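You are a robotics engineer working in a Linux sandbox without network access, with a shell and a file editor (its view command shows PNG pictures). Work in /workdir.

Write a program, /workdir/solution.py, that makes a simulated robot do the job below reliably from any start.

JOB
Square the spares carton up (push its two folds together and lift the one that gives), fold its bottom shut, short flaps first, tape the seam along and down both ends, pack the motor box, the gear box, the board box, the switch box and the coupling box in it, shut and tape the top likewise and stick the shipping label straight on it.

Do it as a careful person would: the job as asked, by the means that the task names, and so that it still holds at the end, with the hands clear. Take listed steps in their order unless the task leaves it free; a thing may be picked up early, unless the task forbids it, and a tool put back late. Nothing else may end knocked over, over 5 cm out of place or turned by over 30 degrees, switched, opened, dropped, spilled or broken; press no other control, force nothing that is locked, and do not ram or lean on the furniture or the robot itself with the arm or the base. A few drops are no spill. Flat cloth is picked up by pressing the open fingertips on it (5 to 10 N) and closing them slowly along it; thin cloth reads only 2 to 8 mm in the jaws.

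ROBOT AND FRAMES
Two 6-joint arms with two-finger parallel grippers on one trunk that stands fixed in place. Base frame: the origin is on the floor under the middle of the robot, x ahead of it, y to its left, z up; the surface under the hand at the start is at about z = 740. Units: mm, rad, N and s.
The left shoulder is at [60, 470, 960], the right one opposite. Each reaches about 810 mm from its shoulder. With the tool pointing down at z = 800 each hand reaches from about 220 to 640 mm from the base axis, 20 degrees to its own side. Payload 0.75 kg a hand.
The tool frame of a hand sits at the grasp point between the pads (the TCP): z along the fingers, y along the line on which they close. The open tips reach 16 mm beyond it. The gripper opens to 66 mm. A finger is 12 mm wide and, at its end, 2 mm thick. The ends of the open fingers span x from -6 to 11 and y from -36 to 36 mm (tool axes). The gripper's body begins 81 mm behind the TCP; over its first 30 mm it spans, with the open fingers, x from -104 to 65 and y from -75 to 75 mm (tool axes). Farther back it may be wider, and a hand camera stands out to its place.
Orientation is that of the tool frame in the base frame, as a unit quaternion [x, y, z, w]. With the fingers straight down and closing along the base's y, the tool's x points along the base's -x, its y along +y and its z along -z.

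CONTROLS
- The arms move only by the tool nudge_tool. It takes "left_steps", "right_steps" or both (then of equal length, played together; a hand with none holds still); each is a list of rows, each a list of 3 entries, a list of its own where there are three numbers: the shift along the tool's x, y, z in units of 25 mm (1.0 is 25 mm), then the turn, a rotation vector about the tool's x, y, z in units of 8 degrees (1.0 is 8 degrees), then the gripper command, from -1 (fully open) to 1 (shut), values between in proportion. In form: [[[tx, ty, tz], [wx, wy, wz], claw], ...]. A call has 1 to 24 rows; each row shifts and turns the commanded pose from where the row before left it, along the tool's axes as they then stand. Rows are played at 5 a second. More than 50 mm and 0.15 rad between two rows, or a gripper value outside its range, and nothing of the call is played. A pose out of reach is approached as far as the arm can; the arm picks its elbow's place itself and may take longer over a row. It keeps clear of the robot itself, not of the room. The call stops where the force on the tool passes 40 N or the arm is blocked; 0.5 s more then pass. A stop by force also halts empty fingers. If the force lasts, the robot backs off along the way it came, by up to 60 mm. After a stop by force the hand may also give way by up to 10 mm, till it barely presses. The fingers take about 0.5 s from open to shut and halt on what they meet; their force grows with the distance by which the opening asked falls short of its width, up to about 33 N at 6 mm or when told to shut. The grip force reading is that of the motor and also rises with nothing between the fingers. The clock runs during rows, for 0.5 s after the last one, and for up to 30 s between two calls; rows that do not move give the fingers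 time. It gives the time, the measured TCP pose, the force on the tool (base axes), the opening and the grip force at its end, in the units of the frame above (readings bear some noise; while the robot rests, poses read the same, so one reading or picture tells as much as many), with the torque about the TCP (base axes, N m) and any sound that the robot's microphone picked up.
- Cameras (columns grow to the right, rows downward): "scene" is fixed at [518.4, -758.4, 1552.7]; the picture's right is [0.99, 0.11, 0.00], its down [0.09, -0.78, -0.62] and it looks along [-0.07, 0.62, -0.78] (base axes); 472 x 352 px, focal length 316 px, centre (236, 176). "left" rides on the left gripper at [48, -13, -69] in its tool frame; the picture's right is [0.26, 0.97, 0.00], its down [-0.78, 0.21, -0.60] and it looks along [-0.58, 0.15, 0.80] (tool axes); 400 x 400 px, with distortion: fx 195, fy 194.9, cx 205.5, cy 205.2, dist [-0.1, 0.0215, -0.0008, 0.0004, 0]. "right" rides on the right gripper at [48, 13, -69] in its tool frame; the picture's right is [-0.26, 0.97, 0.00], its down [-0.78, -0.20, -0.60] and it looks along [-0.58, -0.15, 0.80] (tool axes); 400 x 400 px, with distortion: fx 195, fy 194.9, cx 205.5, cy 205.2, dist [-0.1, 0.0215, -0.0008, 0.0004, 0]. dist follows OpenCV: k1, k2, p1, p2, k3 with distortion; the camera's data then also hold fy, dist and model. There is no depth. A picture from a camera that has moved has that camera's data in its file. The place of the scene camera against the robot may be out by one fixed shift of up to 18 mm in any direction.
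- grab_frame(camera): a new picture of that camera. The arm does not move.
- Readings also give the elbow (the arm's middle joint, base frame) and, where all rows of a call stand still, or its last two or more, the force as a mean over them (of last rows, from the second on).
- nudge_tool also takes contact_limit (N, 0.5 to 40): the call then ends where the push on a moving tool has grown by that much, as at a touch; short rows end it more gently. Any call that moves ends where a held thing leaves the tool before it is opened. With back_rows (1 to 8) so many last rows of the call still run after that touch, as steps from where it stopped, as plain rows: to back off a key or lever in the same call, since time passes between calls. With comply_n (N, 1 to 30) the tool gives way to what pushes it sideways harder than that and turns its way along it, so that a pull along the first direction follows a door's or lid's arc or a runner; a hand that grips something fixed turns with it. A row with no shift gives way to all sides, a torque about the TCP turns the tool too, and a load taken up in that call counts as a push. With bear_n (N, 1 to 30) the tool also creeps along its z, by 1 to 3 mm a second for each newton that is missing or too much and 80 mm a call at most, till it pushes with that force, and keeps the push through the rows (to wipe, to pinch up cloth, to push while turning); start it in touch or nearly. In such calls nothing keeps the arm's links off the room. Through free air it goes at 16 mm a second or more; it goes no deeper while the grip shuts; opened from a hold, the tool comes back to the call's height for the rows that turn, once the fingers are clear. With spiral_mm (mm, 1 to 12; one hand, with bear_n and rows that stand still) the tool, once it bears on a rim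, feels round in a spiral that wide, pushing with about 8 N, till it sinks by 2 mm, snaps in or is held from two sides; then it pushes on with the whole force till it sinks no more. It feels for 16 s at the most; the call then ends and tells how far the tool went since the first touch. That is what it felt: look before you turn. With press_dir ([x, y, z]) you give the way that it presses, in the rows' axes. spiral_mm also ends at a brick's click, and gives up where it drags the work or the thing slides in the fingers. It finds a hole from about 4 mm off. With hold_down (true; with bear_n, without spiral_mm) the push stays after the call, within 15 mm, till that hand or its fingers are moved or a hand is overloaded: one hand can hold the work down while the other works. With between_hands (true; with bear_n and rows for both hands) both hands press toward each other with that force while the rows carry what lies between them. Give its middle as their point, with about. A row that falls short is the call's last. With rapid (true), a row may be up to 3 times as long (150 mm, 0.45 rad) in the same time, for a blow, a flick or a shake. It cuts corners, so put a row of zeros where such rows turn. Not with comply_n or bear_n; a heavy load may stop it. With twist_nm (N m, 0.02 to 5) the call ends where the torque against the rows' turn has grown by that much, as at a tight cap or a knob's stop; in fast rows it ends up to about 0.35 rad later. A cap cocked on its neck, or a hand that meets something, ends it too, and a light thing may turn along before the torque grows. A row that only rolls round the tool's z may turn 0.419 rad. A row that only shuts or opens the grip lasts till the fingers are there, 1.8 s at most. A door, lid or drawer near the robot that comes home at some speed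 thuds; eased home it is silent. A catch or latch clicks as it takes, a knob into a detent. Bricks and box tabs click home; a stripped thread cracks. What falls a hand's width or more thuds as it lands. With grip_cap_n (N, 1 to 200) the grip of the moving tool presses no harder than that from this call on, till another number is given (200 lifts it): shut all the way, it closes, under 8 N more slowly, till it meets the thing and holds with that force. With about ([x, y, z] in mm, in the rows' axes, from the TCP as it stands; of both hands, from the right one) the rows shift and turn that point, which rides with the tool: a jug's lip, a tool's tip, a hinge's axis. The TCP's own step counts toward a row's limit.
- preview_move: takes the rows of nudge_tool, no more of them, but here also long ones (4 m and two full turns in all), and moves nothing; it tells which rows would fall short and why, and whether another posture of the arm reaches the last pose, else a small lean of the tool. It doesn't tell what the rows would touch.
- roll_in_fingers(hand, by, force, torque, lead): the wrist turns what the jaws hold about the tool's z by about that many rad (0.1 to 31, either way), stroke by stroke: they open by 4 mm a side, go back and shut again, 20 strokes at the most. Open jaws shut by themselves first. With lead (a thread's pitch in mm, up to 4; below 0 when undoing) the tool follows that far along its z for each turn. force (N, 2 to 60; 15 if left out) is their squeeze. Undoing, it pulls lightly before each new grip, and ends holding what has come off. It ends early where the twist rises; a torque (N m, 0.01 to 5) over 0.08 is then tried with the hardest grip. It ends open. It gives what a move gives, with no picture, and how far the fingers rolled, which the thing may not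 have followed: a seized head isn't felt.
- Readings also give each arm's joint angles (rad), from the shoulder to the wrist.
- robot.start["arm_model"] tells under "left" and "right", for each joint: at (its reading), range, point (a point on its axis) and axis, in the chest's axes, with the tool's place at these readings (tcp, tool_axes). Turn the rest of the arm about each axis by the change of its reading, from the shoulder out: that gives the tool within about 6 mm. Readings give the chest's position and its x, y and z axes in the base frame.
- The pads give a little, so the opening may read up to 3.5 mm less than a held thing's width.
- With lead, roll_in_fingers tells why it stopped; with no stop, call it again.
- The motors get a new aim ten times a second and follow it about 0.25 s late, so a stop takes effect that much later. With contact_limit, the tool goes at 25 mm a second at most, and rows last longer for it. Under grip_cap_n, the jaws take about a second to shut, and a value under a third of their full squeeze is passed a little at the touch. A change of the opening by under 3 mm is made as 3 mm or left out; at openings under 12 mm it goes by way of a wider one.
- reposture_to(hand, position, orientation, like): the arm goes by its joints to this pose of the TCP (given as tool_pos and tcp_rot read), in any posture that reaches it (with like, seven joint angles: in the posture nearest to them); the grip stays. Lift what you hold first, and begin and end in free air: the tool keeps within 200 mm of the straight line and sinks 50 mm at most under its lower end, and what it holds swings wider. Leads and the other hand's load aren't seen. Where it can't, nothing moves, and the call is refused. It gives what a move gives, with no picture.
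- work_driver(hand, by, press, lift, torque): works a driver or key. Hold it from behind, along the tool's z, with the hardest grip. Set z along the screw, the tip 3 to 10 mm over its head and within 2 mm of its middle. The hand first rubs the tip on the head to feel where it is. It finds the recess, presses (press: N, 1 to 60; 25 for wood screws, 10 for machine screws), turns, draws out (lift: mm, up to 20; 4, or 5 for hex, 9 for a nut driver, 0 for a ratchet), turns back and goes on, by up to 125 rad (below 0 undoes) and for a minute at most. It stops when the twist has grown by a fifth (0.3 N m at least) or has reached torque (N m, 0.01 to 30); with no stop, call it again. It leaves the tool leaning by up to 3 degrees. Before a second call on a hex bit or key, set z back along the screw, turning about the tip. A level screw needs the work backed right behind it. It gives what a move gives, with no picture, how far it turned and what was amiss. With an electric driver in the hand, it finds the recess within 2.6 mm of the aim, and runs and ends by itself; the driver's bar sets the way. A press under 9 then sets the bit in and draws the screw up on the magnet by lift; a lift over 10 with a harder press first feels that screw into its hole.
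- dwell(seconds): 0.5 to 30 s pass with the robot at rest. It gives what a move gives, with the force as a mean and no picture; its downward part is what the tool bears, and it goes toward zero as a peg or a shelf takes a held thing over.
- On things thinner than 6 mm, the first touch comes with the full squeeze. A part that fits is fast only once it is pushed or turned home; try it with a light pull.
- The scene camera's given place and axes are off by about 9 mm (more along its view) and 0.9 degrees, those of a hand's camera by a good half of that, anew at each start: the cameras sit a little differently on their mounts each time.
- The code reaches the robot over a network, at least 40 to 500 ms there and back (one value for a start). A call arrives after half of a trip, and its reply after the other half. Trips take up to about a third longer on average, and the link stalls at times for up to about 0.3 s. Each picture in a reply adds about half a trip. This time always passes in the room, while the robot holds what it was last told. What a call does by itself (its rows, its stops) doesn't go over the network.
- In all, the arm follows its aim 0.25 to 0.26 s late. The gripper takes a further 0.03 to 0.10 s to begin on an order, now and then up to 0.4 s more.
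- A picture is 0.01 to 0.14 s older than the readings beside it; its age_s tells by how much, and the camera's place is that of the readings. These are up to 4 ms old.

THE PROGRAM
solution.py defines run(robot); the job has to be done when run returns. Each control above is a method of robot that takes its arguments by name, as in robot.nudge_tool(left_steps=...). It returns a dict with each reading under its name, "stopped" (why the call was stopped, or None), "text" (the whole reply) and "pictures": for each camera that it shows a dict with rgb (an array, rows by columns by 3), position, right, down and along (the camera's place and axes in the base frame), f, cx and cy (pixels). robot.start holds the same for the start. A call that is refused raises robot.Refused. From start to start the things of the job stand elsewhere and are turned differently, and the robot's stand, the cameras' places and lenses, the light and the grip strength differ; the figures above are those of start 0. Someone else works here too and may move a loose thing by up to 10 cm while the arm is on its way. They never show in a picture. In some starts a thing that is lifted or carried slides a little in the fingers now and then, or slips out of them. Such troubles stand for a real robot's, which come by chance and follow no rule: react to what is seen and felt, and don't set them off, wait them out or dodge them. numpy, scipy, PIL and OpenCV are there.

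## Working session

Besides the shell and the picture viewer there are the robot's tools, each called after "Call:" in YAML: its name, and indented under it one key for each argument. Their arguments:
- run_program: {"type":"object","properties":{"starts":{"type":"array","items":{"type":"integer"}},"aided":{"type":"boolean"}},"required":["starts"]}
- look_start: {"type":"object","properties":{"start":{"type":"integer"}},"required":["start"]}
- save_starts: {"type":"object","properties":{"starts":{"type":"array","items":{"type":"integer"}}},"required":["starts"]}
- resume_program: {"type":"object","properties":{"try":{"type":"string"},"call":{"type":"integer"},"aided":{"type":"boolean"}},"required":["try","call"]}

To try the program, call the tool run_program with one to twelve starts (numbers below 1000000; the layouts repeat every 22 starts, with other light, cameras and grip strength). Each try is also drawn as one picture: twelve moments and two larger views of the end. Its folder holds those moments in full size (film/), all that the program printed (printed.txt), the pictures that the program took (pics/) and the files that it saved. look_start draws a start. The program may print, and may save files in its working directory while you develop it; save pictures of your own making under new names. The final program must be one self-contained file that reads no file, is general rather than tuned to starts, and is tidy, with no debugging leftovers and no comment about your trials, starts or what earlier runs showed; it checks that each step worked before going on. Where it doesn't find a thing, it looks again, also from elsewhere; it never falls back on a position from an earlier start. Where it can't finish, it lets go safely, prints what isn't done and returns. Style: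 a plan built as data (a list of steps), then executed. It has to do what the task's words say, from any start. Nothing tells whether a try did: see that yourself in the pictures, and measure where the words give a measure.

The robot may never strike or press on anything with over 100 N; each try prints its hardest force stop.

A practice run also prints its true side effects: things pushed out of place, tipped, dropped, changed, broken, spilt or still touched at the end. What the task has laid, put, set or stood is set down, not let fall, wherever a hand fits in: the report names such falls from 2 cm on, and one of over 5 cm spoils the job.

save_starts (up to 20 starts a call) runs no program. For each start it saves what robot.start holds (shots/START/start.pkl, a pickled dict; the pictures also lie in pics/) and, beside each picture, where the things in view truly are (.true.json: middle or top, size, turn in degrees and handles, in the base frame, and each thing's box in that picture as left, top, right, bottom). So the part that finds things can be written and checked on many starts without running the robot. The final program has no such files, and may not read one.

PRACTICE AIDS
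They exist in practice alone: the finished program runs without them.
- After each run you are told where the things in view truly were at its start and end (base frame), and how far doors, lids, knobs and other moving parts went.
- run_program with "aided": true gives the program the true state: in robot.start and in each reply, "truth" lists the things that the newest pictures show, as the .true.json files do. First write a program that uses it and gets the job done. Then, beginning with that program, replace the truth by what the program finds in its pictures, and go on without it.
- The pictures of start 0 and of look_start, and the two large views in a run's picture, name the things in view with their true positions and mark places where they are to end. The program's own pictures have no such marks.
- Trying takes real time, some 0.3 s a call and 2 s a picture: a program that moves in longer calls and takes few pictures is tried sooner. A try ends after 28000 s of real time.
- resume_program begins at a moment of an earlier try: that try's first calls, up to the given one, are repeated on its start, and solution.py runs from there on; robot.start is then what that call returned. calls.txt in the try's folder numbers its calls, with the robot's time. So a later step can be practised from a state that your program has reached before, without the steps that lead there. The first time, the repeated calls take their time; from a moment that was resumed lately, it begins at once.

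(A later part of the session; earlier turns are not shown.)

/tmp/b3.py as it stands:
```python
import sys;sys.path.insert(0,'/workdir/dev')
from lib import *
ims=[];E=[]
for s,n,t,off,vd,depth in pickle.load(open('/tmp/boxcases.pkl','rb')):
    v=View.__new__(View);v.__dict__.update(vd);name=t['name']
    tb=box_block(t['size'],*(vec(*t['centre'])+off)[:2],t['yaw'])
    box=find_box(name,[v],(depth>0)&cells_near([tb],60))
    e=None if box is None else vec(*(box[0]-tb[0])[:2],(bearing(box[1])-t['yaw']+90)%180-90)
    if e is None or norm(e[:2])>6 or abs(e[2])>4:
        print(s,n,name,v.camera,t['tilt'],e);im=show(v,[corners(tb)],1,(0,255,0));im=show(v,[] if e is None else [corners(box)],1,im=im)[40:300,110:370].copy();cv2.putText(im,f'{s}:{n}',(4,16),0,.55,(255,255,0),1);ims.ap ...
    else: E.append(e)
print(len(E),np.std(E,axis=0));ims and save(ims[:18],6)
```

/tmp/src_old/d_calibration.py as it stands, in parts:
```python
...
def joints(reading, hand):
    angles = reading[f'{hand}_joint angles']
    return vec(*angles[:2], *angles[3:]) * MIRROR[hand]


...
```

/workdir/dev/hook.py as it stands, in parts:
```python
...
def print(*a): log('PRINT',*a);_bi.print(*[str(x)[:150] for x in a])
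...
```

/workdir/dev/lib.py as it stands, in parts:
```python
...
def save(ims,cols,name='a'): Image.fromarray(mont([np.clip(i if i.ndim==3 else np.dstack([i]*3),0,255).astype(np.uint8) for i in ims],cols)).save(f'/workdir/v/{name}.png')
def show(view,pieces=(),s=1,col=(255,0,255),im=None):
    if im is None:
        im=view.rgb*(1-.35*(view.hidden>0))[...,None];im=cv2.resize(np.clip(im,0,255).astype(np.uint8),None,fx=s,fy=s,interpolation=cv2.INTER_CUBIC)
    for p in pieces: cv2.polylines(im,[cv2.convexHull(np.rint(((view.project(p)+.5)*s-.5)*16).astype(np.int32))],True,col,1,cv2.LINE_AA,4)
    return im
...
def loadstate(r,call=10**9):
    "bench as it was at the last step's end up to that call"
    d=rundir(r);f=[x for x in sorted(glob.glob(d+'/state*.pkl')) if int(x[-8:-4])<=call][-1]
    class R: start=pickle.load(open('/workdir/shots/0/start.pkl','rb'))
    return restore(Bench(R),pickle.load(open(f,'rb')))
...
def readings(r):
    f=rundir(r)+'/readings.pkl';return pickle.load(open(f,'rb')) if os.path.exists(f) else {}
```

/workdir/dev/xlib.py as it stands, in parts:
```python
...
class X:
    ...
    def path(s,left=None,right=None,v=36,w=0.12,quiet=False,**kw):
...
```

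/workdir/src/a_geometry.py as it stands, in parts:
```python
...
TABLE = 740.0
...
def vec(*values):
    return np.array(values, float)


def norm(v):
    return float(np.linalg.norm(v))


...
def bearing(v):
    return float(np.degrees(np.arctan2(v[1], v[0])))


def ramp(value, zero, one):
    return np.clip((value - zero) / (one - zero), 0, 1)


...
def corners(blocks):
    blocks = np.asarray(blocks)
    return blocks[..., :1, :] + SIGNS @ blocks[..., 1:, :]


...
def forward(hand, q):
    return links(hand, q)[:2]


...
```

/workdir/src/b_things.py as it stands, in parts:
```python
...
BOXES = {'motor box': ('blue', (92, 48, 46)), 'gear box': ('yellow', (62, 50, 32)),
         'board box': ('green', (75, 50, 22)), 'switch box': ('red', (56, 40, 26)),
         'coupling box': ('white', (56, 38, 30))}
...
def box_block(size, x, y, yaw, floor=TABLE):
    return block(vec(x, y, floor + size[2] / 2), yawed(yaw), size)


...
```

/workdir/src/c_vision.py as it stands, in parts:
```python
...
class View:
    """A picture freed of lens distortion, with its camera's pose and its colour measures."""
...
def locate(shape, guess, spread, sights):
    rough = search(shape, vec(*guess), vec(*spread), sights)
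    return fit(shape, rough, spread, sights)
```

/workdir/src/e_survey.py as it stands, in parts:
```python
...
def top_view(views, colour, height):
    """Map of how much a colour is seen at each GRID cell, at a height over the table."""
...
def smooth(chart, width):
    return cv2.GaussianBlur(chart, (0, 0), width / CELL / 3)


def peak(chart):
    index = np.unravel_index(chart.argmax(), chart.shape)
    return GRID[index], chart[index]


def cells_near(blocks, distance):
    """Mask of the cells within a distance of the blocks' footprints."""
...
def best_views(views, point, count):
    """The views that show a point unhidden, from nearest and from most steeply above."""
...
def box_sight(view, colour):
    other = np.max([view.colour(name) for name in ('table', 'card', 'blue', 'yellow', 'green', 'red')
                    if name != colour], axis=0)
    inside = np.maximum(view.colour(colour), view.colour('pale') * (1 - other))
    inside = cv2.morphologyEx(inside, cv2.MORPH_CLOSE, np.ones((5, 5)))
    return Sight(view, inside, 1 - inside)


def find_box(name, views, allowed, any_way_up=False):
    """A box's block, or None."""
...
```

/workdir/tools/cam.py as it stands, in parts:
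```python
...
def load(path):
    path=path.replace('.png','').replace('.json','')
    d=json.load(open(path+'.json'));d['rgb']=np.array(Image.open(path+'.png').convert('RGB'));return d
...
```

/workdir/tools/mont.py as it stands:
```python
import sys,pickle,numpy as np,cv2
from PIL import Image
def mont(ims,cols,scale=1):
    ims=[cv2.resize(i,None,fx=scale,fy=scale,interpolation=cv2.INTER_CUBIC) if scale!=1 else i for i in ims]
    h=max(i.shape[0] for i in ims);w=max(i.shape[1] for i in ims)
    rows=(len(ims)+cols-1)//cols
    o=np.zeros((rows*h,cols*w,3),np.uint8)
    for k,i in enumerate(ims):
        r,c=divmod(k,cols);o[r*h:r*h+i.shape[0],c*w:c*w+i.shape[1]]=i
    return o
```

```bash
cd /workdir; for s in 0 1 2 3 4 5 6 7 8 9 10 11; do grep -E "PRINT.*(boxes|pack the)" runs/102_start$s/log.txt | sed "s/^PRINT trouble in/s$s/" | cut -c1-150; done; cat /tmp/b2.py; sed -n 1,94p src/c_vision.py
```

```text
s0 "clear the boxes off the work place": the coupling box has been moved
s0 "clear the boxes off the work place": the coupling box has been moved
s0 "clear the boxes off the work place": the fingers did not get round the gear box
PRINT not done: choose a site for packing; turn the carton over; pack the motor box; pack the gear box; pack the board box; pack the switch box; pack 
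s1 "clear the boxes off the work place": the board box was not where it had been
s1 "clear the boxes off the work place": the fingers did not get round the gear box
s1 "clear the boxes off the work place": the gear box was not where it had been
s1 "clear the boxes off the work place": the gear box was not where it had been
PRINT not done: clear the boxes off the work place; choose a site for the open tube; square the carton and stand it up; fold the bottom shut; take the
s2 "clear the boxes off the work place": the motor box has been moved
s3 "clear the boxes off the work place": the fingers did not get round the gear box
s3 "clear the boxes off the work place": the fingers did not get round the gear box
s3 "clear the boxes off the work place": the fingers did not close on the coupling box
s3 "clear the boxes off the work place": the coupling box has been moved
PRINT not done: fold the bottom shut; take the tape gun; tape the bottom; put the tape gun back; choose a site for packing; turn the carton over; pack
s5 "pack the board box": the board box was not where it had been
s5 "pack the board box": the board box was not where it had been
s6 "clear the boxes off the work place": the fingers did not get round the gear box
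s6 "clear the boxes off the work place": the fingers did not get round the gear box
s6 "clear the boxes off the work place": the motor box was not where it had been
s6 "clear the boxes off the work place": the motor box was not where it had been
s6 "clear the boxes off the work place": the motor box was not where it had been
PRINT not done: clear the boxes off the work place; choose a site for the open tube; square the carton and stand it up; fold the bottom shut; take the
PRINT not done: choose a site for packing; turn the carton over; pack the motor box; pack the gear box; pack the board box; pack the switch box; pack 
PRINT not done: fold the bottom shut; take the tape gun; tape the bottom; put the tape gun back; choose a site for packing; turn the carton over; pack
s9 "clear the boxes off the work place": the fingers did not get round the board box
s9 "clear the boxes off the work place": the board box has been moved
PRINT not done: fold the bottom shut; take the tape gun; tape the bottom; put the tape gun back; choose a site for packing; turn the carton over; pack
s11 "clear the boxes off the work place": stopped in row 1 (right hand): the held thing left the tool; the commanded pose is now the measured one
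PRINT not done: fold the bottom shut; take the tape gun; tape the bottom; put the tape gun back; choose a site for packing; turn the carton over; pack
import sys;sys.path.insert(0,'/workdir/dev')
from lib import *
cases=[]
for s in range(12):
    r=f'102_start{s}';f=sorted(glob.glob(rundir(r)+'/state*.pkl'));n1=int(f[1][-8:-4]);b=loadstate(r,n1);R=readings(r)
    T={}
    for n in range(1,n1+1): T.update({t['name']:t for t in R[n].get('truth') or []})
    off=np.median([b.things[n][0][0]-T[n]['centre'] for n in BOXES],axis=0)
    for v in runviews(r,b,n1):
        if v.camera=='scene': continue
        tip=forward(v.camera,v.joints[v.camera]+b.calibration.offset[v.camera])[0]
        for t in R[v.n]['truth']:
            if t['name'] in BOXES and t['centre'][2]<780 and norm(tip-t['centre']-UP*75)<45 and v.gaps[v.camera]>60:
                v.colours={};cases.append((s,v.n,t,off,v,b.depth))
pickle.dump([(s,n,t,o,v.__dict__,d) for s,n,t,o,v,d in cases],open('/tmp/boxcases.pkl','wb'));print(len(cases))


# ------------------------------------------------------------------ vision

class View:
    """A picture freed of lens distortion, with its camera's pose and its colour measures."""

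    def __init__(self, reply, camera, shrink=1):
        picture, self.camera = reply['pictures'][camera], camera
        self.joints = {hand: joints(reply, hand) for hand in HANDS}
        self.gaps = {hand: reply[f'{hand}_finger_gap'] for hand in HANDS}
        rgb = picture['rgb'].astype(np.float32)
        self.focal, self.middle = picture['f'], vec(picture['cx'], picture['cy']) - 0.5
        self.hidden = np.zeros(rgb.shape[:2], np.uint8)
        if picture.get('dist') is not None:
            lens = np.array([[self.focal, 0, self.middle[0]], [0, picture['fy'], self.middle[1]],
                             [0, 0, 1]])
            half = 240 // shrink
            self.focal, self.middle = self.focal / shrink, vec(half, half)
            ideal = np.array([[self.focal, 0, half], [0, self.focal, half], [0, 0, 1.0]])
            maps = cv2.initUndistortRectifyMap(lens, vec(*picture['dist']), None, ideal,
                                               (2 * half, 2 * half), cv2.CV_32FC1)
            rgb = cv2.remap(cv2.blur(rgb, (2 * shrink - 1,) * 2), *maps, cv2.INTER_LINEAR)
            self.hidden = cv2.remap(self.hidden, *maps, cv2.INTER_LINEAR, borderValue=255)
        axes = np.column_stack([picture['right'], picture['down'], picture['along']])
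        self.pose = vec(*picture['position']), Rotation.from_matrix(axes).as_matrix()
        self.rgb, self.border, self.colours = rgb, self.hidden.copy(), {}
        red, green, blue = np.moveaxis(cv2.GaussianBlur(rgb, (0, 0), 0.6) + 6, 2, 0)
        self.red, self.blue, self.light = np.log(red / green), np.log(blue / green), green

    def project(self, points):
        local = (points - self.pose[0]) @ self.pose[1]
        pixels = self.middle + self.focal * local[..., :2] / np.maximum(local[..., 2:], 1)
        return np.clip(pixels, -5000, 5000)

    def sample(self, image, pixels, outside=0.0):
        return map_coordinates(image, [pixels[..., 1], pixels[..., 0]], float, 1, cval=outside)

    def stencil(self, pieces):
        """The window that convex pieces, given by their corners, show in, and their mask in it."""
        pixels = self.project(np.vstack(pieces))
        size = self.hidden.shape[::-1]
        low = np.clip(pixels.min(0), 0, np.subtract(size, 1)).astype(int)
        high = np.clip(pixels.max(0) + 2, low + 1, size).astype(int)
        mask = np.zeros((high - low)[::-1], np.uint8)
        pixels, first = np.rint((pixels - low) * 16).astype(np.int32), 0
        for piece in pieces:
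            cv2.fillConvexPoly(mask, cv2.convexHull(pixels[first:first + len(piece)]), 1, shift=4)
            first += len(piece)
        return np.s_[low[1]:high[1], low[0]:high[0]], mask

    def draw(self, pieces):
        picture = np.zeros_like(self.hidden)
        window, mask = self.stencil(pieces)
        picture[window] = mask
        return picture

    def hide_balls(self, balls, margin):
        depths = (balls[:, :3] - self.pose[0]) @ self.pose[1][:, 2]
        for pixel, depth, radius in zip(self.project(balls[:, :3]), depths, balls[:, 3] + margin):
            if depth > radius:
                size = radius * np.hypot(self.focal, norm(pixel - self.middle)) / depth
                cv2.circle(self.hidden, (int(pixel[0]), int(pixel[1])), int(size + 1), 255, -1)

    def hide_pieces(self, pieces, margin):
        self.hidden |= 255 * cv2.dilate(self.draw(pieces), np.ones((2 * margin + 1,) * 2))

    def colour(self, name):
        """How much each pixel has the named colour, from 0 to 1."""
        if name not in self.colours:
            self.colours[name] = self.measure(name)
        return self.colours[name]

    def measure(self, name):
        red, blue = self.red, self.blue
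        if name == 'brown':
            return ramp(red - blue, 0.14, 0.3) * ramp(red, -0.02, 0.08) * ramp(blue, -0.04, -0.14)
        if name == 'card':
            return self.colour('brown') * ramp(red - blue, 1.0, 0.85)
        if name == 'tape':
            return ramp(red - blue, 0.75, 0.9) * ramp(red, 0.2, 0.3) * ramp(blue, -0.3, -0.4)
        if name == 'yellow':
            return ramp(blue, -0.15, -0.3) * ramp(red, -0.12, -0.04) * ramp(red + blue / 3, 0.07, 0)
        if name == 'red':
            return ramp(red, 0.16, 0.32) * ramp(red + 2 * blue, -0.05, 0.1)
        teal = (red < -0.18) & (np.abs(blue - 0.02) < 0.14) & (self.hidden == 0)
        tint, level = (np.median(blue[teal]), np.median(self.light[teal])) if teal.any() else (0, 150)
        if name == 'table':
            return ramp(red, -0.08, -0.17) * ramp(np.abs(blue - tint), 0.15, 0.08)
        if name == 'blue':
            return ramp(blue - tint, 0.08, 0.17) * ramp(blue - red, 0.2, 0.35)
        if name == 'green':
            return ramp(blue - tint, -0.07, -0.15) * ramp(red, -0.1, -0.2)
        if name == 'dark':
```

```bash
cd /workdir; python /tmp/b3.py; for s in 0 1 3 6 9 11; do echo "-- s$s"; awk '/== clear the boxes/{p=1} /== choose a site for the open/{p=0} p' runs/102_start$s/log.txt | grep -E -B2 "PRINT trouble" | grep -v "^--" | cut -c1-170 | head -14; done
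```

```text
1 90 board box right 0 None
1 130 gear box right 90 None
1 139 gear box right 90 None
2 308 motor box right 0 [-6.   1.  -0.2]
2 325 gear box right 0 [-6.3  0.3 -0.5]
2 342 board box right 0 [-6.9 -0.  -0.5]
2 359 switch box right 0 [-6.4 -0.2 -0. ]
2 376 coupling box right 0 [-6.7  0.9 -0.1]
5 343 board box right 0 None
5 349 board box right 0 None
6 113 motor box left 0 None
6 120 motor box left 0 None
6 126 motor box left 0 None
10 61 gear box right 0 [-1.3  6.3 -0.6]
10 75 switch box right 0 [-1.8  6.6 -0. ]
10 89 coupling box right 0 [-2.   6.3  0.2]
10 103 board box right 0 [-0.3  7.1 -0.1]
10 404 coupling box right 0 [ 3.8  4.7 -0.2]
102 [1.7 1.7 0.4]
-- s0
   boxes board box [501, -26, 751] y-78.0 t0; coupling box [593, -156, 755] y106.0 t0; gear box [441, 102, 756] y21.0 t0; motor box [372, -792, 763] y134.0 t0; switch box
== clear the boxes off the work place () call 57 t108
PRINT trouble in "clear the boxes off the work place": the coupling box has been moved
PRINT trouble in "clear the boxes off the work place": the coupling box has been moved
== clear the boxes off the work place () call 96 t210
#100 t223 take_box:1535 | r lag(4,12,32) r3 g64.1 F(0,0,0) est(6,8,-10) rd25
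PRINT trouble in "clear the boxes off the work place": the fingers did not get round the gear box
-- s1
#85 t153 set_box_down:1568 | l lag(-3,2,0) r0 g63.8 F(0,0,0) est(0,1,1) rd6
#86 t154 set_box_down:1569 | l lag(-2,1,2) r0 g63.8 F(0,0,0) est(1,0,0) rd6
PRINT trouble in "clear the boxes off the work place": the board box was not where it had been
#121 t221 set_box_down:1569 | l lag(1,-1,-1) r0 g63.9 F(0,0,0) est(0,1,2) rd7
#125 t232 take_box:1535 | r lag(4,4,22) r2 g64.3 F(0,0,0) est(2,4,-10) rd21
PRINT trouble in "clear the boxes off the work place": the fingers did not get round the gear box
#126 t235 back_off:2585 | r lag(-3,2,-1) r1 g63.8 F(0,0,0) est(2,3,2) rd5
PRINT trouble in "clear the boxes off the work place": the gear box was not where it had been
PRINT trouble in "clear the boxes off the work place": the gear box was not where it had been
-- s3
== clear the boxes off the work place () call 57 t100
#61 t111 take_box:1535 | r lag(8,6,22) r3 g66.1 F(0,0,0) est(-1,0,-7) rd17
PRINT trouble in "clear the boxes off the work place": the fingers did not get round the gear box
#62 t114 back_off:2585 | r lag(0,1,2) r1 g65.5 F(0,0,0) est(0,-1,0) rd20
#66 t125 take_box:1535 | r lag(10,3,22) r2 g66.1 F(0,0,0) est(0,3,-8) rd20
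PRINT trouble in "clear the boxes off the work place": the fingers did not get round the gear box
#112 t231 take_box:1535 | r lag(-4,1,1) r0 g63.8 F(0,0,0) est(1,0,-1) rd4
#113 t232 grip:1153 take_box:1538 | r lag(-3,1,0) r1 g0.0 F(0,0,0) est(0,-1,0) rd4
PRINT trouble in "clear the boxes off the work place": the fingers did not close on the coupling box
#114 t235 back_off:2585 | r lag(-1,0,1) r1 g29.9 F(0,0,0) est(0,0,-1) rd6
PRINT trouble in "clear the boxes off the work place": the coupling box has been moved
-- s6
== clear the boxes off the work place () call 73 t126
#77 t137 take_box:1535 | r lag(3,5,17) r1 g66.0 F(0,0,0) est(2,4,-6) rd23
PRINT trouble in "clear the boxes off the work place": the fingers did not get round the gear box
#78 t140 back_off:2585 | r lag(0,0,-1) r1 g66.0 F(0,0,0) est(-1,-2,0) rd18
#82 t151 take_box:1535 | r lag(9,6,24) r2 g66.0 F(0,0,0) est(1,4,-8) rd22
PRINT trouble in "clear the boxes off the work place": the fingers did not get round the gear box
   boxes board box [319, -841, 751] y124.0 t0; coupling box [485, -885, 755] y135.0 t0; gear box [329, -948, 756] y-61.0 t0; motor box [464, 137, 763] y17.0 t0; switch bo
== clear the boxes off the work place () call 111 t214
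PRINT trouble in "clear the boxes off the work place": the motor box was not where it had been
PRINT trouble in "clear the boxes off the work place": the motor box was not where it had been
PRINT trouble in "clear the boxes off the work place": the motor box was not where it had been
-- s9
== clear the boxes off the work place () call 42 t70
#46 t81 take_box:1535 | r lag(1,5,12) r1 g65.9 F(0,0,0) est(2,1,-4) rd17
PRINT trouble in "clear the boxes off the work place": the fingers did not get round the board box
#47 t84 back_off:2585 | r lag(-1,2,0) r0 g65.9 F(0,0,0) est(-2,-3,1) rd16
PRINT trouble in "clear the boxes off the work place": the board box has been moved
-- s11
#50 t75 take_box:1545 | r lag(-2,-1,-5) r1 g48.5 F(0,0,0) est(1,1,3) rd9
#51 STOP ['travel:1235', 'enter:1242', 'bring_box:1556'] stopped in row 1 (right hand): the held thing left the tool; the commanded pose  [-10.1 -16.1   0.7]
PRINT trouble in "clear the boxes off the work place": stopped in row 1 (right hand): the held thing left the tool; the commanded pose is now the measured one
```

View /workdir/v/a.png

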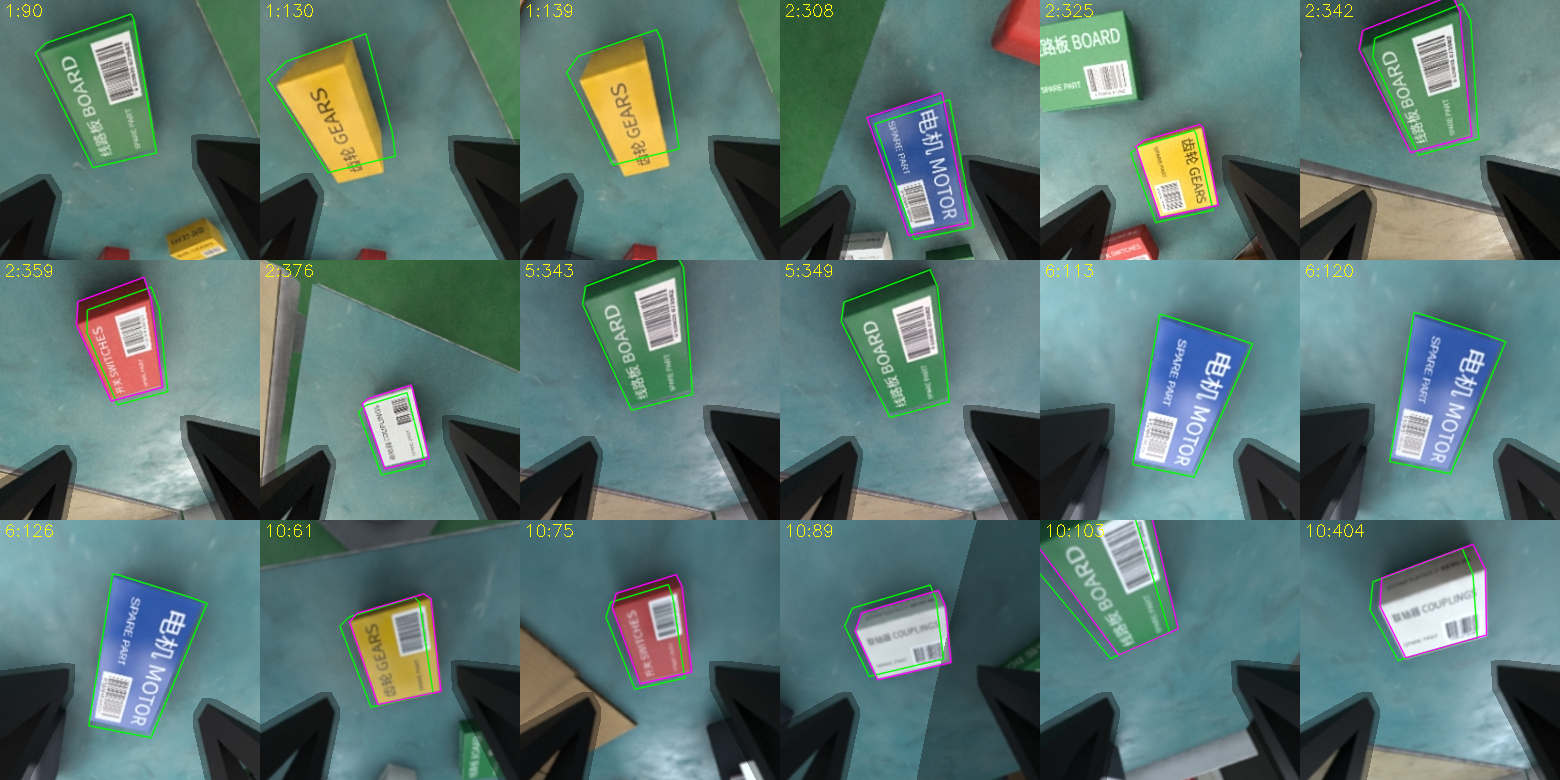

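```bash
cd /workdir; cat > /tmp/b4.py <<'E'
import sys;sys.path.insert(0,'/workdir/dev')
from lib import *
for s,n,t,off,vd,depth in pickle.load(open('/tmp/boxcases.pkl','rb')):
    if (s,n) not in((1,90),(5,343),(6,113),(1,130),(2,308)): continue
    v=View.__new__(View);v.__dict__.update(vd);name=t['name'];colour,size=BOXES[name];views=[v]
    tb=box_block(t['size'],*(vec(*t['centre'])+off)[:2],t['yaw']);allowed=(depth>0)&cells_near([tb],60)
    c0 = top_view(views, colour, size[2] * 0.8)
    c1 = smooth(c0 * allowed, 40) - 0.7 * smooth(c0, 150)
    c2 = c1*ramp(smooth(top_view(views, 'table', size[2] / 2), 25), 0.7, 0.1)
    c3 = c2*ramp(smooth(top_view(views, 'table', 0), 200), 0, 0.35)
    centre,st=peak(c3);near=best_views(views,vec(*centre,TABLE+size[2]),2)
    m=locate(lambda x:[corners(box_block(size,*x))],np.r_[centre,0],(9,9,60),[box_sight(v,colour)])
    m2=locate(lambda x:[corners(box_block(size,*x))],np.r_[tb[0,:2]+3,t['yaw']+3],(8,8,8),[box_sight(v,colour)])
    print(s,n,name,[round(float(c.max()),2) for c in(c0,c1,c2,c3)],centre-tb[0,:2],len(near),m.values-np.r_[tb[0,:2],t['yaw']],m.agreeing,m.total,'|',m2.values-np.r_[tb[0,:2],t['yaw']],m2.agreeing,m2.total)
L=[]
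for s in range(12):
    for m in pickle.load(open(f'runs/102_start{s}/moves.pkl','rb')):
        if m['where'][0]=='take_box:1535':
            p,a=forward(m['hand'],m['aim']);q,b=forward(m['hand'],m['after']+m['offset']);e=(q-p)@a
            L.append(e)
            if abs(e[1])>3.5 or norm(e)>8: print(s,m['n'],m['hand'],e.round(1),'lean',round(np.degrees(np.arccos(-a[2,2]))),p.round())
L=np.array(L);L=L[np.linalg.norm(L,axis=1)<8];print(len(L),L.mean(0),L.std(0))
E
python /tmp/b4.py; cat src/h_prepare.py | sed -n 50,90p
```

```text
1 90 board box [0.99, 0.66, 0.66, 0.66] [ 6.1 15.9] 1 [ -1.1   0.6 180.7] 80 147 | [-1.1  0.6  0.7] 80 147
1 130 gear box [0.99, 0.76, 0.76, 0.76] [6.1 0.9] 1 [  7.4   4.8 166.7] 36 127 | [ 7.6 -4.2 -0.1] 61 136
2 308 motor box [0.99, 0.7, 0.7, 0.7] [-19.4  10. ] 1 [ -6.    1.  179.8] 109 131 | [-6.   1.  -0.2] 109 131
5 343 board box [0.99, 0.71, 0.71, 0.71] [11.5 -8.3] 1 [  -1.    -0.  -179.9] 79 147 | [-1.  -0.   0.1] 79 147
6 113 motor box [0.99, 0.69, 0.69, 0.69] [-17.2  -7.7] 1 [ 1.   0.4 -0.5] 81 152 | [ 1.   0.4 -0.5] 81 152
0 100 right [-22.2  15.4 -20.1] lean 35 [442. 103. 766.]
1 49 right [-3.3 -4.5  2.3] lean 24 [363.  86. 766.]
1 63 right [ 0.  -5.5 -3.2] lean 44 [498.  81. 761.]
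1 125 right [ -9.5  -1.8 -20.7] lean 12 [359.  75. 762.]
2 51 right [-0.5 -5.7  3.6] lean 26 [498.  12. 769.]
2 343 right [ 1.6 -3.9 -3.4] lean 24 [ 479. -894.  763.]
2 360 right [ 3.  -4.2 -3.2] lean 24 [ 600. -778.  763.]
2 377 right [ 3.4  4.2 -0.4] lean 12 [ 373. -914.  762.]
3 61 right [ 13.5   8.5 -18.2] lean 24 [379.  93. 763.]
3 66 right [ 10.8   9.4 -18.9] lean 24 [382.  94. 763.]
3 112 right [ 0.9  3.7 -0.8] lean 0 [316.   0. 762.]
3 148 right [ 0.9  3.7 -0.5] lean 0 [316.   0. 762.]
4 101 right [ 0.   4.6 -1.9] lean 0 [376.   0. 762.]
6 77 right [ 10.7   5.7 -13.1] lean 26 [358. 131. 766.]
6 82 right [ 17.9   9.3 -17. ] lean 34 [361. 135. 762.]
8 48 right [-0.2 -5.7  1.7] lean 12 [399.  40. 766.]
8 77 right [ 1.2  4.1 -0.7] lean 0 [374.  11. 762.]
8 104 right [ 1.2  4.3 -1.5] lean 0 [375.  14. 762.]
9 46 right [11.9 -0.7 -4.7] lean 44 [504.  66. 761.]
9 58 right [3.3 4.7 1.4] lean 24 [434.  70. 763.]
9 72 right [ 1.  -3.7  0.7] lean 44 [376. 157. 766.]
9 101 right [1.2 5.5 1.5] lean 24 [374.  90. 763.]
9 126 right [2.9 3.5 3.7] lean 24 [372.  94. 763.]
9 153 right [1.8 4.4 3.9] lean 24 [374.  93. 763.]
11 74 right [-2.7  3.8 -0.9] lean 0 [398.   5. 762.]
11 115 right [0.2 5.5 0.2] lean 0 [316.   0. 762.]
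11 128 left [ 0.1 -4.4  1.9] lean 0 [530. 238. 762.]
11 142 right [ 0.   4.8 -0.8] lean 0 [318.   4. 762.]
103 [ 0.5  0.3 -0.2] [1.9 2.6 1.5]
    for hand, arm in bench.arms.items():
        arm.aim = arm.aim + calibration.offset[hand] - bench.calibration.offset[hand]
    bench.calibration = calibration
    bench.put_carton(Carton.lying(*flat, FLAT_OPENING))


def survey(bench):
    """Find the table's edges, the tape gun, the label and the boxes."""
    y, views = bench.carton.centre[1], [bench.look('scene')]
    targets = {'right': [(450, y - 560), (520, y - 250)], 'left': [(560, y + 250), (480, 170)]}
    for spread in (0, 90):
        for hand, places in targets.items():
            for place in places:
                target = vec(*(place + bench.random.uniform(-spread, spread, 2)), TABLE)
                views.append(bench.peek(target, hand=hand))
            bench.rest(hand)
        missing = take_stock(bench, views)
        if not missing:
            del bench.things['unseen']
            return
    raise Failed('not found: ' + ', '.join(missing))


def take_stock(bench, views):
    """Enter what the views show into the bench; gives the names of what they do not show."""
    for name in ('gun', 'feeder', *BOXES):
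        bench.things.pop(name, None)
    bare = top_view(views, 'table', 0)
    bench.depth = table_depth(bare)
    bench.things['leaflet'] = find_leaflet(views, bare, bench.depth)
    gun = find_gun(views, bench.depth > 0)
    if gun is not None:
        bench.put_gun(gun)
        bench.gun_home = gun
    label = find_label(views, (bench.depth > 10) & ~cells_near(bench.loose(), 0))
    if label is not None:
        bench.put_label(label)
    for name in BOXES:
        bench.see_box(name, views, 0)
    bench.clear = (bench.depth > 0) & ((smooth(bare, 30) > 0.5) | cells_near(bench.loose(), 45))
    return [name for name in ('gun', 'feeder', *BOXES) if name not in bench.things]
```

```bash
cd /workdir; cat > /tmp/b5.py <<'E'
import sys;sys.path.insert(0,'/workdir/dev')
from lib import *
for s,n,name in((1,125,'gear'),(9,46,'board'),(3,112,'coupling'),(0,100,'gear'),(0,62,'coupling'),(2,50,'motor')):
    R=readings(f'102_start{s}');print('--',s,n)
    for m in pickle.load(open(f'runs/102_start{s}/moves.pkl','rb')):
        if m['n']==n: p,a=forward(m['hand'],m['aim']);print('aim',p.round(),'jaws',round(bearing(a[:,1])))
    last=None
    for k in range(n-25,n+14):
        for t in R[k].get('truth') or []:
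            if t['name']==name+' box':
                x=([round(c) for c in t['centre']],t['yaw'],t['tilt'])
                if x!=last: print('  ',k,x);last=x
E
python /tmp/b5.py
```

```text
-- 1 125
aim [359.  75. 762.] jaws 152
   100 ([424, 287, 756], 179.0, 0)
   113 ([424, 285, 756], 179.0, 0)
   114 ([424, 285, 829], 179.0, 0)
   115 ([370, 73, 817], -120.0, 0)
   116 ([372, 73, 817], -119.0, 0)
   117 ([371, 73, 776], -119.0, 1)
   118 ([371, 73, 757], -119.0, 1)
   119 ([371, 73, 756], -119.0, 0)
   125 ([377, 71, 763], -119.0, 18)
   126 ([380, 63, 765], -118.0, 90)
-- 9 46
aim [504.  66. 761.] jaws -18
   21 ([497, 68, 751], 72.0, 0)
   46 ([429, 73, 751], 60.0, 0)
   47 ([427, 72, 751], 59.0, 0)
   59 ([424, 74, 751], 59.0, 0)
-- 3 112
aim [316.   0. 762.] jaws 152
   87 ([470, 93, 755], -40.0, 0)
   99 ([469, 92, 755], -40.0, 0)
   100 ([469, 92, 830], -40.0, 0)
   101 ([312, 2, 814], 62.0, 0)
   102 ([311, 3, 815], 62.0, 0)
   103 ([312, 2, 773], 62.0, 0)
   104 ([312, 2, 755], 62.0, 0)
   112 ([394, -20, 755], 62.0, 0)
   122 ([391, -19, 755], 63.0, 0)
   123 ([391, -19, 830], 63.0, 0)
   124 ([487, -841, 951], -40.0, 14)
   125 ([413, -884, 812], -50.0, 0)
-- 0 100
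aim [442. 103. 766.] jaws 111
   75 ([441, 102, 756], 21.0, 0)
   101 ([442, 103, 756], 21.0, 0)
   105 ([442, 104, 756], 21.0, 0)
   106 ([441, 109, 757], 22.0, 0)
   107 ([439, 107, 829], 22.0, 0)
   108 ([690, -582, 1110], -22.0, 23)
   109 ([484, -902, 809], -45.0, 9)
   110 ([495, -897, 812], -44.0, 9)
   111 ([496, -897, 770], -44.0, 9)
   112 ([497, -899, 758], -45.0, 5)
   113 ([497, -899, 756], -45.0, 0)
-- 0 62
aim [ 366. -548. 1116.] jaws 76
   37 ([593, -156, 755], 106.0, 0)
   59 ([591, -153, 755], 106.0, 0)
   60 ([569, -124, 755], 107.0, 0)
   61 ([555, -104, 755], 109.0, 0)
   72 ([555, -103, 755], 108.0, 0)
   73 ([556, -102, 833], 108.0, 0)
   74 ([644, -472, 1027], -56.0, 36)
   75 ([499, -790, 895], 144.0, 7)
-- 2 50
   25 ([485, -36, 763], -76.0, 0)
   46 ([496, 16, 763], -75.0, 0)
   52 ([494, 15, 764], -75.0, 2)
   53 ([496, 15, 835], -75.0, 2)
   54 ([417, -784, 879], -47.0, 12)
   55 ([375, -794, 825], -46.0, 8)
   56 ([381, -788, 825], -45.0, 8)
   57 ([382, -789, 785], -45.0, 8)
   58 ([382, -789, 766], -45.0, 8)
   59 ([380, -791, 763], -45.0, 0)
```

```bash
cd /workdir; cat > /tmp/b6.py <<'E'
import sys;sys.path.insert(0,'/workdir/dev')
from lib import *
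ims=[]
for s,n,t,off,vd,depth in pickle.load(open('/tmp/boxcases.pkl','rb')):
    if s!=1: continue
    v=View.__new__(View);v.__dict__.update(vd);name=t['name']
    tb=box_block(t['size'],*(vec(*t['centre']))[:2],t['yaw'])
    box=find_box(name,[v],(depth>0)&cells_near([tb],60))
    print(n,v.camera,name,t['centre'],off.round(1),None if box is None else (box[0]-tb[0]).round(1),v.joints[v.camera].round(2))
    if n>100:
        im=show(v,[corners(tb)],1,(0,255,0));im=show(v,[] if box is None else [corners(box)],1,im=im);ims.append(im)
save(ims[:3],3)
b=loadstate('102_start1',int(sorted(glob.glob('runs/102_start1/state*'))[1][-8:-4]));print({k:np.round(v,3) if not isinstance(v,(dict,tuple)) else v for k,v in b.calibration.__dict__.items()})
E
python /tmp/b6.py; cat src/d_calibration.py; sed -n 1,49p src/h_prepare.py
```

```text
48 right motor box [375.0, 85.0, 763.0] [-11.1   1.1   0. ] [-12.2   1.2   0. ] [1.  0.9 0.9 0.3 0.9 2.4]
62 right coupling box [508.0, 78.0, 755.0] [-11.1   1.1   0. ] [-10.3   2.7   0. ] [ 1.   1.   0.8 -0.6  0.6 -2.3]
76 left board box [484.0, 161.0, 751.0] [-11.1   1.1   0. ] [-10.2   1.6   0. ] [-0.6  0.7  1.3 -0.   1.1 -0.3]
90 right board box [370.0, 73.0, 751.0] [-11.1   1.1   0. ] None [ 1.1  1.   0.7 -0.   1.2  0. ]
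99 right board box [370.0, 73.0, 751.0] [-11.1   1.1   0. ] [-11.2   1.7   0. ] [ 1.1  1.   0.7 -0.   1.2 -0. ]
111 left gear box [424.0, 287.0, 756.0] [-11.1   1.1   0. ] [-11.3   1.5   0. ] [-0.5  0.4  1.9 -0.   0.8 -0.5]
124 right gear box [371.0, 73.0, 756.0] [-11.1   1.1   0. ] [-11.9   1.5   0. ] [ 1.1  1.   0.7 -0.   1.2  0. ]
130 right gear box [380.0, 63.0, 765.0] [-11.1   1.1   0. ] None [ 1.1  1.   0.7 -0.   1.2 -0. ]
139 right gear box [380.0, 63.0, 765.0] [-11.1   1.1   0. ] None [ 1.1  0.9  0.8 -0.   1.1 -0. ]
{'told': {'left': (array([ 47.8, -12.4, -68.7]), array([[ 0.3, -0.8, -0.6],
       [ 1. ,  0.2,  0.2],
       [-0. , -0.6,  0.8]])), 'right': (array([ 49.2,  13.3, -69.8]), array([[-0.3, -0.8, -0.6],
       [ 1. , -0.2, -0.2],
       [-0. , -0.6,  0.8]])), 'scene': (array([ 389.8, -757.2, 1463.3]), array([[ 1. , -0.1,  0.2],
       [-0.2, -0.7,  0.7],
       [ 0. , -0.7, -0.7]]))}, 'z': array([-0.1, -0.7,  0.4,  0.1,  1.7,  0.1, -0. , -0.2,  0.1,  0.4,  1.3, -0.3, -0.8,  0.8,  0.8,  0.1,  0.4, -0.2,  0.9, -0.3,  1.3, -1.1, -0.3,  0.6,  0. ,  0.3,  0.6, -0.8, -0.5,  0.9]), 'offset': {'left': array([-0. , -0. ,  0. ,  0. ,  0.1,  0. ]), 'right': array([-0., -0.,  0.,  0.,  0., -0.])}, 'mount': {'left': (array([ 39.6, -13.6, -63.9]), array([[ 0.3, -0.8, -0.6],
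       [ 1. ,  0.2,  0.2],
       [-0. , -0.6,  0.8]])), 'right': (array([ 41.8,  14.9, -59. ]), array([[-0.3, -0.8, -0.6],
       [ 1. , -0.2, -0.2],
       [-0. , -0.6,  0.8]]))}, 'scene': (array([ 391.8, -749.3, 1451. ]), array([[ 1. , -0.2,  0.1],
       [-0.2, -0.7,  0.7],
       [-0. , -0.7, -0.7]]))}


# ------------------------------------------------------------- calibration

JOINT_DOUBT = np.radians([1.2, 0.6, 0.6, 3.5, 2.0, 2.0])
MOUNT_DOUBT = vec(4, 4, 10, 0.008, 0.008, 0.008)
SCENE_DOUBT = vec(12, 12, 25, 0.014, 0.014, 0.014)
FLAT_OPENING = 2.0


def fingers(gap):
    """Each finger's tapered end as eight corners in the tool frame."""
    s = FINGER_SHAPE
    ends = ((TIP, s[0:2], s[2:4]), (-48, s[4:6], s[6:8]))
    return [np.array([(x, side * (gap / 2 + y), z) for z, xs, ys in ends for x in xs for y in ys])
            for side in (-1, 1)]


def nudged(pose, change):
    """A pose shifted and turned in its own axes by six numbers."""
    return compose(pose, (change[:3], spin(change[3:])))


def flat_carton(values):
    return corners(Carton.lying(*values, FLAT_OPENING).blocks())


def find_camera(sight, pieces, spread, reaches):
    """The camera's pose from the outline of a thing whose place is taken as known."""
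    start = sight.view.pose

    def shape(change):
        shift, axes = compose(start, invert(nudged(start, change)))
        return [shift + piece @ axes.T for piece in pieces]

    match = fit(shape, np.zeros(6), spread, [sight], reaches)
    return nudged(start, match.values), match


def pose_gauge(pose, match, slop):
    """Function that gives a pose's weighted distance from a measured one."""
    scatter = np.linalg.inv(match.information + np.diag(vec(1, 1, 1, 1e5, 1e5, 1e5) / 1e6))
    weights = np.linalg.cholesky(np.linalg.inv(scatter + np.diag(slop ** 2))).T
    back = invert(pose)

    def gauge(other):
        shift, axes = compose(back, other)
        return weights @ np.r_[shift, cv2.Rodrigues(axes)[0][:, 0]]
    return gauge


class Calibration:
    """The errors of the joint readings and of the cameras' places."""

    def __init__(self, start):
        told = {name: View(start, name).pose for name in start['pictures']}
        self.told = {hand: compose(invert(forward(hand, joints(start, hand))), told[hand])
                     for hand in HANDS}
        self.told['scene'] = told['scene']
        self.adopt(np.zeros(30))

    def adopt(self, z):
        self.z = z
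        self.offset = {hand: z[6 * i:6 * i + 6] * JOINT_DOUBT for i, hand in enumerate(HANDS)}
        self.mount = {hand: nudged(self.told[hand], z[12 + 6 * i:18 + 6 * i] * MOUNT_DOUBT)
                      for i, hand in enumerate(HANDS)}
        self.scene = nudged(self.told['scene'], z[24:30] * SCENE_DOUBT)

    def camera(self, view):
        """The true pose of the camera that took a view."""
        if view.camera == 'scene':
            return self.scene
        hand = view.camera
        return compose(forward(hand, view.joints[hand] + self.offset[hand]), self.mount[hand])

    def place(self, view):
        """Give a view its camera's pose, and hide the arms in it."""
        view.pose, view.hidden, view.colours = self.camera(view), view.border.copy(), {}
        doubt = 1 if self.z.any() else 3
        for hand in HANDS:
            q, gap = view.joints[hand] + self.offset[hand], view.gaps[hand]
            if hand == view.camera:
                position, axes = forward(hand, q)
                pieces = [np.vstack([finger, finger[4:] - UP * 14]) for finger in fingers(gap)]
                view.hide_pieces([position + piece @ axes.T for piece in pieces], 5 * doubt)
            else:
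                view.hide_balls(arm_balls(hand, q, hand_balls(hand, gap)), 5 * doubt)
        return view

    def finger_gauge(self, hand, views):
        """The hand camera's mount, from the fingers: they alone are colourless in every view."""
        chroma = np.max([np.linalg.norm(np.diff(view.rgb), axis=2) for view in views], axis=0)
        merged = copy.copy(views[0])
        merged.rgb = np.dstack([np.minimum(chroma, 90), 0 * chroma, 0 * chroma])
        merged.pose, merged.hidden = self.told[hand], merged.border
        beyond = ramp(chroma, 14, 28)
        pose, match = find_camera(Sight(merged, 1 - beyond, beyond), fingers(merged.gaps[hand]),
                                  MOUNT_DOUBT, (28, 14, 7, 4, 2))
        if not match.good(0.3, 60):
            raise Failed(f'the {hand} camera does not see its fingers')
        return pose_gauge(pose, match, vec(0.3, 0.3, 0.3, 0.004, 0.004, 0.004))

    def solve(self, views, flat):
        """Fit all errors to views of the flat carton; gives the carton's x, y and yaw."""
        mounts = {hand: self.finger_gauge(hand, [view for view in views if view.camera == hand])
                  for hand in HANDS}
        for reaches in ((36, 18, 9, 4, 3), (10, 5, 3, 2), (4, 2)):
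            gauges = []
            for view in views:
                view.pose = self.camera(view)
                pose, match = find_camera(Sight.of(view, 'card'), flat_carton(flat),
                                          vec(25, 25, 25, 0.08, 0.08, 0.08), reaches)
                slop = vec(1, 1, 1, 0.002, 0.002, 0.002) * (0.1 if view.camera == 'scene' else 1)
                if match.good(0.4, 40):
                    gauges.append((view, pose_gauge(pose, match, slop)))
            assumed = vec(*flat[:2], 0), yawed(flat[2])

            def errors(z):
                self.adopt(z[:30])
                x, y, yaw = flat + z[30:]
                back = compose(assumed, invert((vec(x, y, 0), yawed(yaw))))
                seen = [gauge(compose(back, self.camera(view))) for view, gauge in gauges]
                seen += [mounts[hand](self.mount[hand]) for hand in HANDS]
                return np.concatenate([e / (1 + e @ e / 30) ** 0.25 for e in seen]
                                      + [z[:30], z[30:] / 30])

            z = least_squares(errors, np.r_[self.z, 0, 0, 0], method='lm', xtol=1e-3, ftol=1e-4).x
            self.adopt(z[:30])
            flat = flat + z[30:]
        used = [view.camera for view, _ in gauges]
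        if min(used.count(hand) for hand in HANDS) < 3 or 'scene' not in used:
            raise Failed('too few clear views of the flat carton')
        return flat


# ------------------------------------------------------ steps: preparation

def varied_postures(bench, hand, target, count):
    """Postures that all show the target to the hand's camera, yet differ in every joint."""
    toward, choices = bearing(SHOULDER[hand] - target), []
    for attempt in range(3000):
        if len(choices) > 80:
            break
        yaw, dip, distance, roll = bench.random.uniform((-75, 35, 290, -2.2),
                                                        (75, 80, 480 + attempt / 10, 2.2))
        point = looking(hand, target + heading(toward + yaw, -dip) * distance, target, roll)
        path, slack = bench.path_through(hand, [point], [bench.random.random() < 0.4])
        if slack > 30 and bench.room(hand, path, OPEN).min() > 35:
            choices.append(path[0])
    if not choices:
        raise Failed(f'the {hand} camera cannot get near the carton')
    chosen = [bench.arms[hand].aim]
    for _ in range(count):
        def merit(q):
            differences = np.abs(np.array(chosen) - q) * vec(2, 1, 1, 1, 1.5, 0.8)
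            novelty = np.linalg.norm(differences[1:], axis=1).min(initial=1.8)
            return novelty - 0.5 * np.abs(q - chosen[-1]).max()
        chosen.append(max(choices, key=merit))
    return chosen[1:]


def calibrate(bench):
    """Learn the errors of the joints and cameras from several views of the flat carton."""
    for hand in HANDS:
        bench.rest(hand)
    try:
        flat = find_flat_carton([bench.look('scene')])
    except Failed:
        flat = find_flat_carton([bench.peek(vec(450, -330, TABLE), 350), bench.look('scene')])
        bench.rest('right')
    bench.put_carton(Carton.lying(*flat, FLAT_OPENING))
    views = []
    for hand in HANDS:
        for q in varied_postures(bench, hand, bench.carton.centre, 5):
            bench.travel(hand, q, OPEN)
            views.append(bench.look(hand))
        bench.rest(hand)
    views.append(bench.look('scene'))
    if norm((find_flat_carton(views[-1:]) - flat) * (1, 1, 3)) > 8:
        raise Failed('the carton was moved meanwhile')
    calibration = copy.copy(bench.calibration)
    flat = calibration.solve(views, flat)
```

View /workdir/v/a.png

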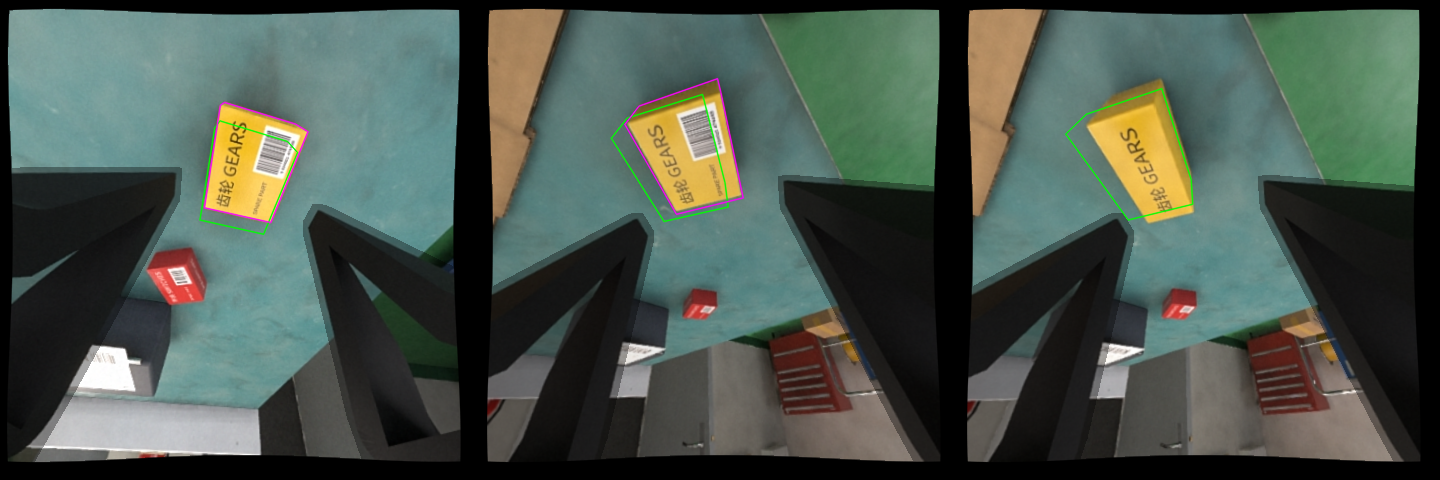

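```bash
cd /workdir; cat > /tmp/b7.py <<'E'
import sys;sys.path.insert(0,'/workdir/dev')
from lib import *
L=[];W=[]
for s in range(12):
    M=pickle.load(open(f'runs/102_start{s}/moves.pkl','rb'))
    for i,m in enumerate(M):
        if m['where'][0].startswith('settle') and m['where'][1].startswith('bring_box'):
            p,a=forward(m['hand'],m['aim']);n=M[i+1]
            e=[(forward(m['hand'],x+m['offset'])[0]-p)@a for x in(m['before'],m['after'])]
            L.append([e[0][1],e[1][1],e[0][0],e[1][0]]);W.append([(m['before']+m['offset']-m['aim'])[0],(m['after']+m['offset']-m['aim'])[0],(n['after']+n['offset']-n['aim'])[0],m['sense'][0],n['aim'][0]-m['aim'][0]])
L=np.array(L);print(len(L),'rms',np.sqrt((L**2).mean(0)).round(1),'max',np.abs(L).max(0).round(1))
W=np.array(W);W[:,:3]*=600;W[:,4]*=600;print(np.sqrt((W**2).mean(0)).round(1));print(W[::4].round(1))
# waist error against sense at the end of the look pose and the descent
X=[]
for s in range(12):
    M=pickle.load(open(f'runs/102_start{s}/moves.pkl','rb'))
    for i,m in enumerate(M):
        if m['where'][0]=='take_box:1535':
            n=M[i-1];X.append([s,(n['after']+n['offset']-n['aim'])[0]*600,n['sense'][0],(m['aim']-n['aim'])[0]*600,m['sense'][0],(m['after']+m['offset']-m['aim'])[0]*600,m['aim'][2]])
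X=np.array(X);print(X[np.abs(X[:,5])>3.3].round(1))
E
python /tmp/b7.py
```

```text
101 rms [2.4 2.4 2.5 2. ] max [5.2 7.6 6.1 6.4]
[3.1 3.  3.1 0.7 0.4]
[[-4.6  5.   5.   0.9  0. ]
 [-4.1  3.1  3.1  0.7  0. ]
 [-1.2 -1.2 -0.  -0.5  0. ]
 [-0.6 -0.6 -0.6 -0.8  0. ]
 [-4.1  2.5  3.1  0.7  0. ]
 [ 1.2  1.2  0.8  0.5  0.4]
 [-5.   5.8  5.8  1.   0. ]
 [-1.1 -1.1 -1.1 -0.5  0. ]
 [-0.7 -0.7 -1.   1.  -2.7]
 [-3.1 -1.3  1.1  0.3  0. ]
 [-3.2 -1.4 -0.2  0.3  0. ]
 [-1.5 -0.3  0.9 -0.4  0. ]
 [-3.9  5.7  5.7  0.6  0. ]
 [ 4.9 -2.3 -4.7 -1.  -0.6]
 [-1.7 -0.5  1.3 -0.3  0. ]
 [-1.  -1.   0.2 -0.6  0. ]
 [ 1.7  1.7 -0.1 -1.   0. ]
 [ 0.6  0.6  0.6 -1.   0. ]
 [-0.7 -0.7 -0.7 -0.7  0. ]
 [-1.9 -1.9  0.5 -0.2  0. ]
 [-2.7 -2.7 -0.3  0.1  0. ]
 [-3.3  2.7  2.7  0.4  0. ]
 [-4.6  8.   6.8  0.9  0. ]
 [-2.  -0.8 -0.5  1.   0.3]
 [-2.  -2.  -1.4 -0.1  0. ]
 [-4.6  5.   5.   0.9  0. ]]
[[ 0.   5.   1.   1.1  1.   3.9  1.2]
 [ 0.   4.4  1.  -0.2  0.9  4.7  0.7]
 [ 1.   5.7  1.   0.1  1.   5.   0.8]
 [ 1.   4.2  1.   0.7  1.   3.5  0.8]
 [ 2.   3.7  1.  -0.3  0.9  4.   0.7]
 [ 2.  -2.2 -1.   1.4 -0.4 -3.6  1.2]
 [ 2.  -4.6 -1.   2.6  0.1 -4.2  1.1]
 [ 2.  -5.9 -1.   3.4  0.4 -4.   1.3]
 [ 2.  -7.2 -1.   1.9 -0.2 -3.7  1.1]
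 [ 3.   6.2  1.  -1.6  0.3 -3.5  0.7]
 [ 3.   4.9  1.   0.9  1.  -5.6  0.7]
 [ 3.   7.   1.  -0.9  0.6  4.9  1.2]
 [ 3.   6.1  1.   0.7  1.   4.1  1. ]
 [ 3.   4.   1.  -0.6  0.8  4.6  1.2]
 [ 3.  -3.6 -1.  -0.9 -1.  -3.9  1.3]
 [ 4.  -3.9 -1.  -0.4 -1.  -3.5  0.9]
 [ 4.   6.9  1.  -0.9  0.6  4.8  0.9]
 [ 5.   8.6  1.   3.2  1.   5.4  0.9]
 [ 5.  -3.3 -1.   0.1 -1.  -4.6  1.7]
 [ 5.   3.8  1.   4.5  1.   3.4  1.2]
 [ 6.   5.6  1.   1.   1.  -5.   0.8]
 [ 7.   3.4  1.   0.1  1.   3.4  1. ]
 [ 7.  -4.7 -1.   1.  -0.6 -5.7  0.7]
 [ 8.   3.5  1.  -1.3  0.4  4.8  0.8]
 [ 8.   3.4  1.  -1.6  0.3  5.   0.8]
 [ 8.   7.6  1.  -0.6  0.7  5.2  0.8]
 [ 9.   2.7  1.  -0.7  0.7  3.4  0.8]
 [ 9.   4.6  1.  -0.3  0.9  4.9  1. ]
 [ 9.   7.6  1.   4.   1.   3.7  0.9]
 [ 9.   5.8  1.   1.4  1.   4.4  0.9]
 [11.   5.9  1.   1.3  1.   4.6  0.7]
 [11.  -6.5 -1.  -0.8 -1.  -4.5  1.7]
 [11.   6.1  1.  -1.1  0.5  6.6  1.2]
 [11.  -5.1 -1.  -0.4 -1.  -4.8  1.2]
 [11.   6.1  1.  -0.5  0.8  6.6  1.1]]
```

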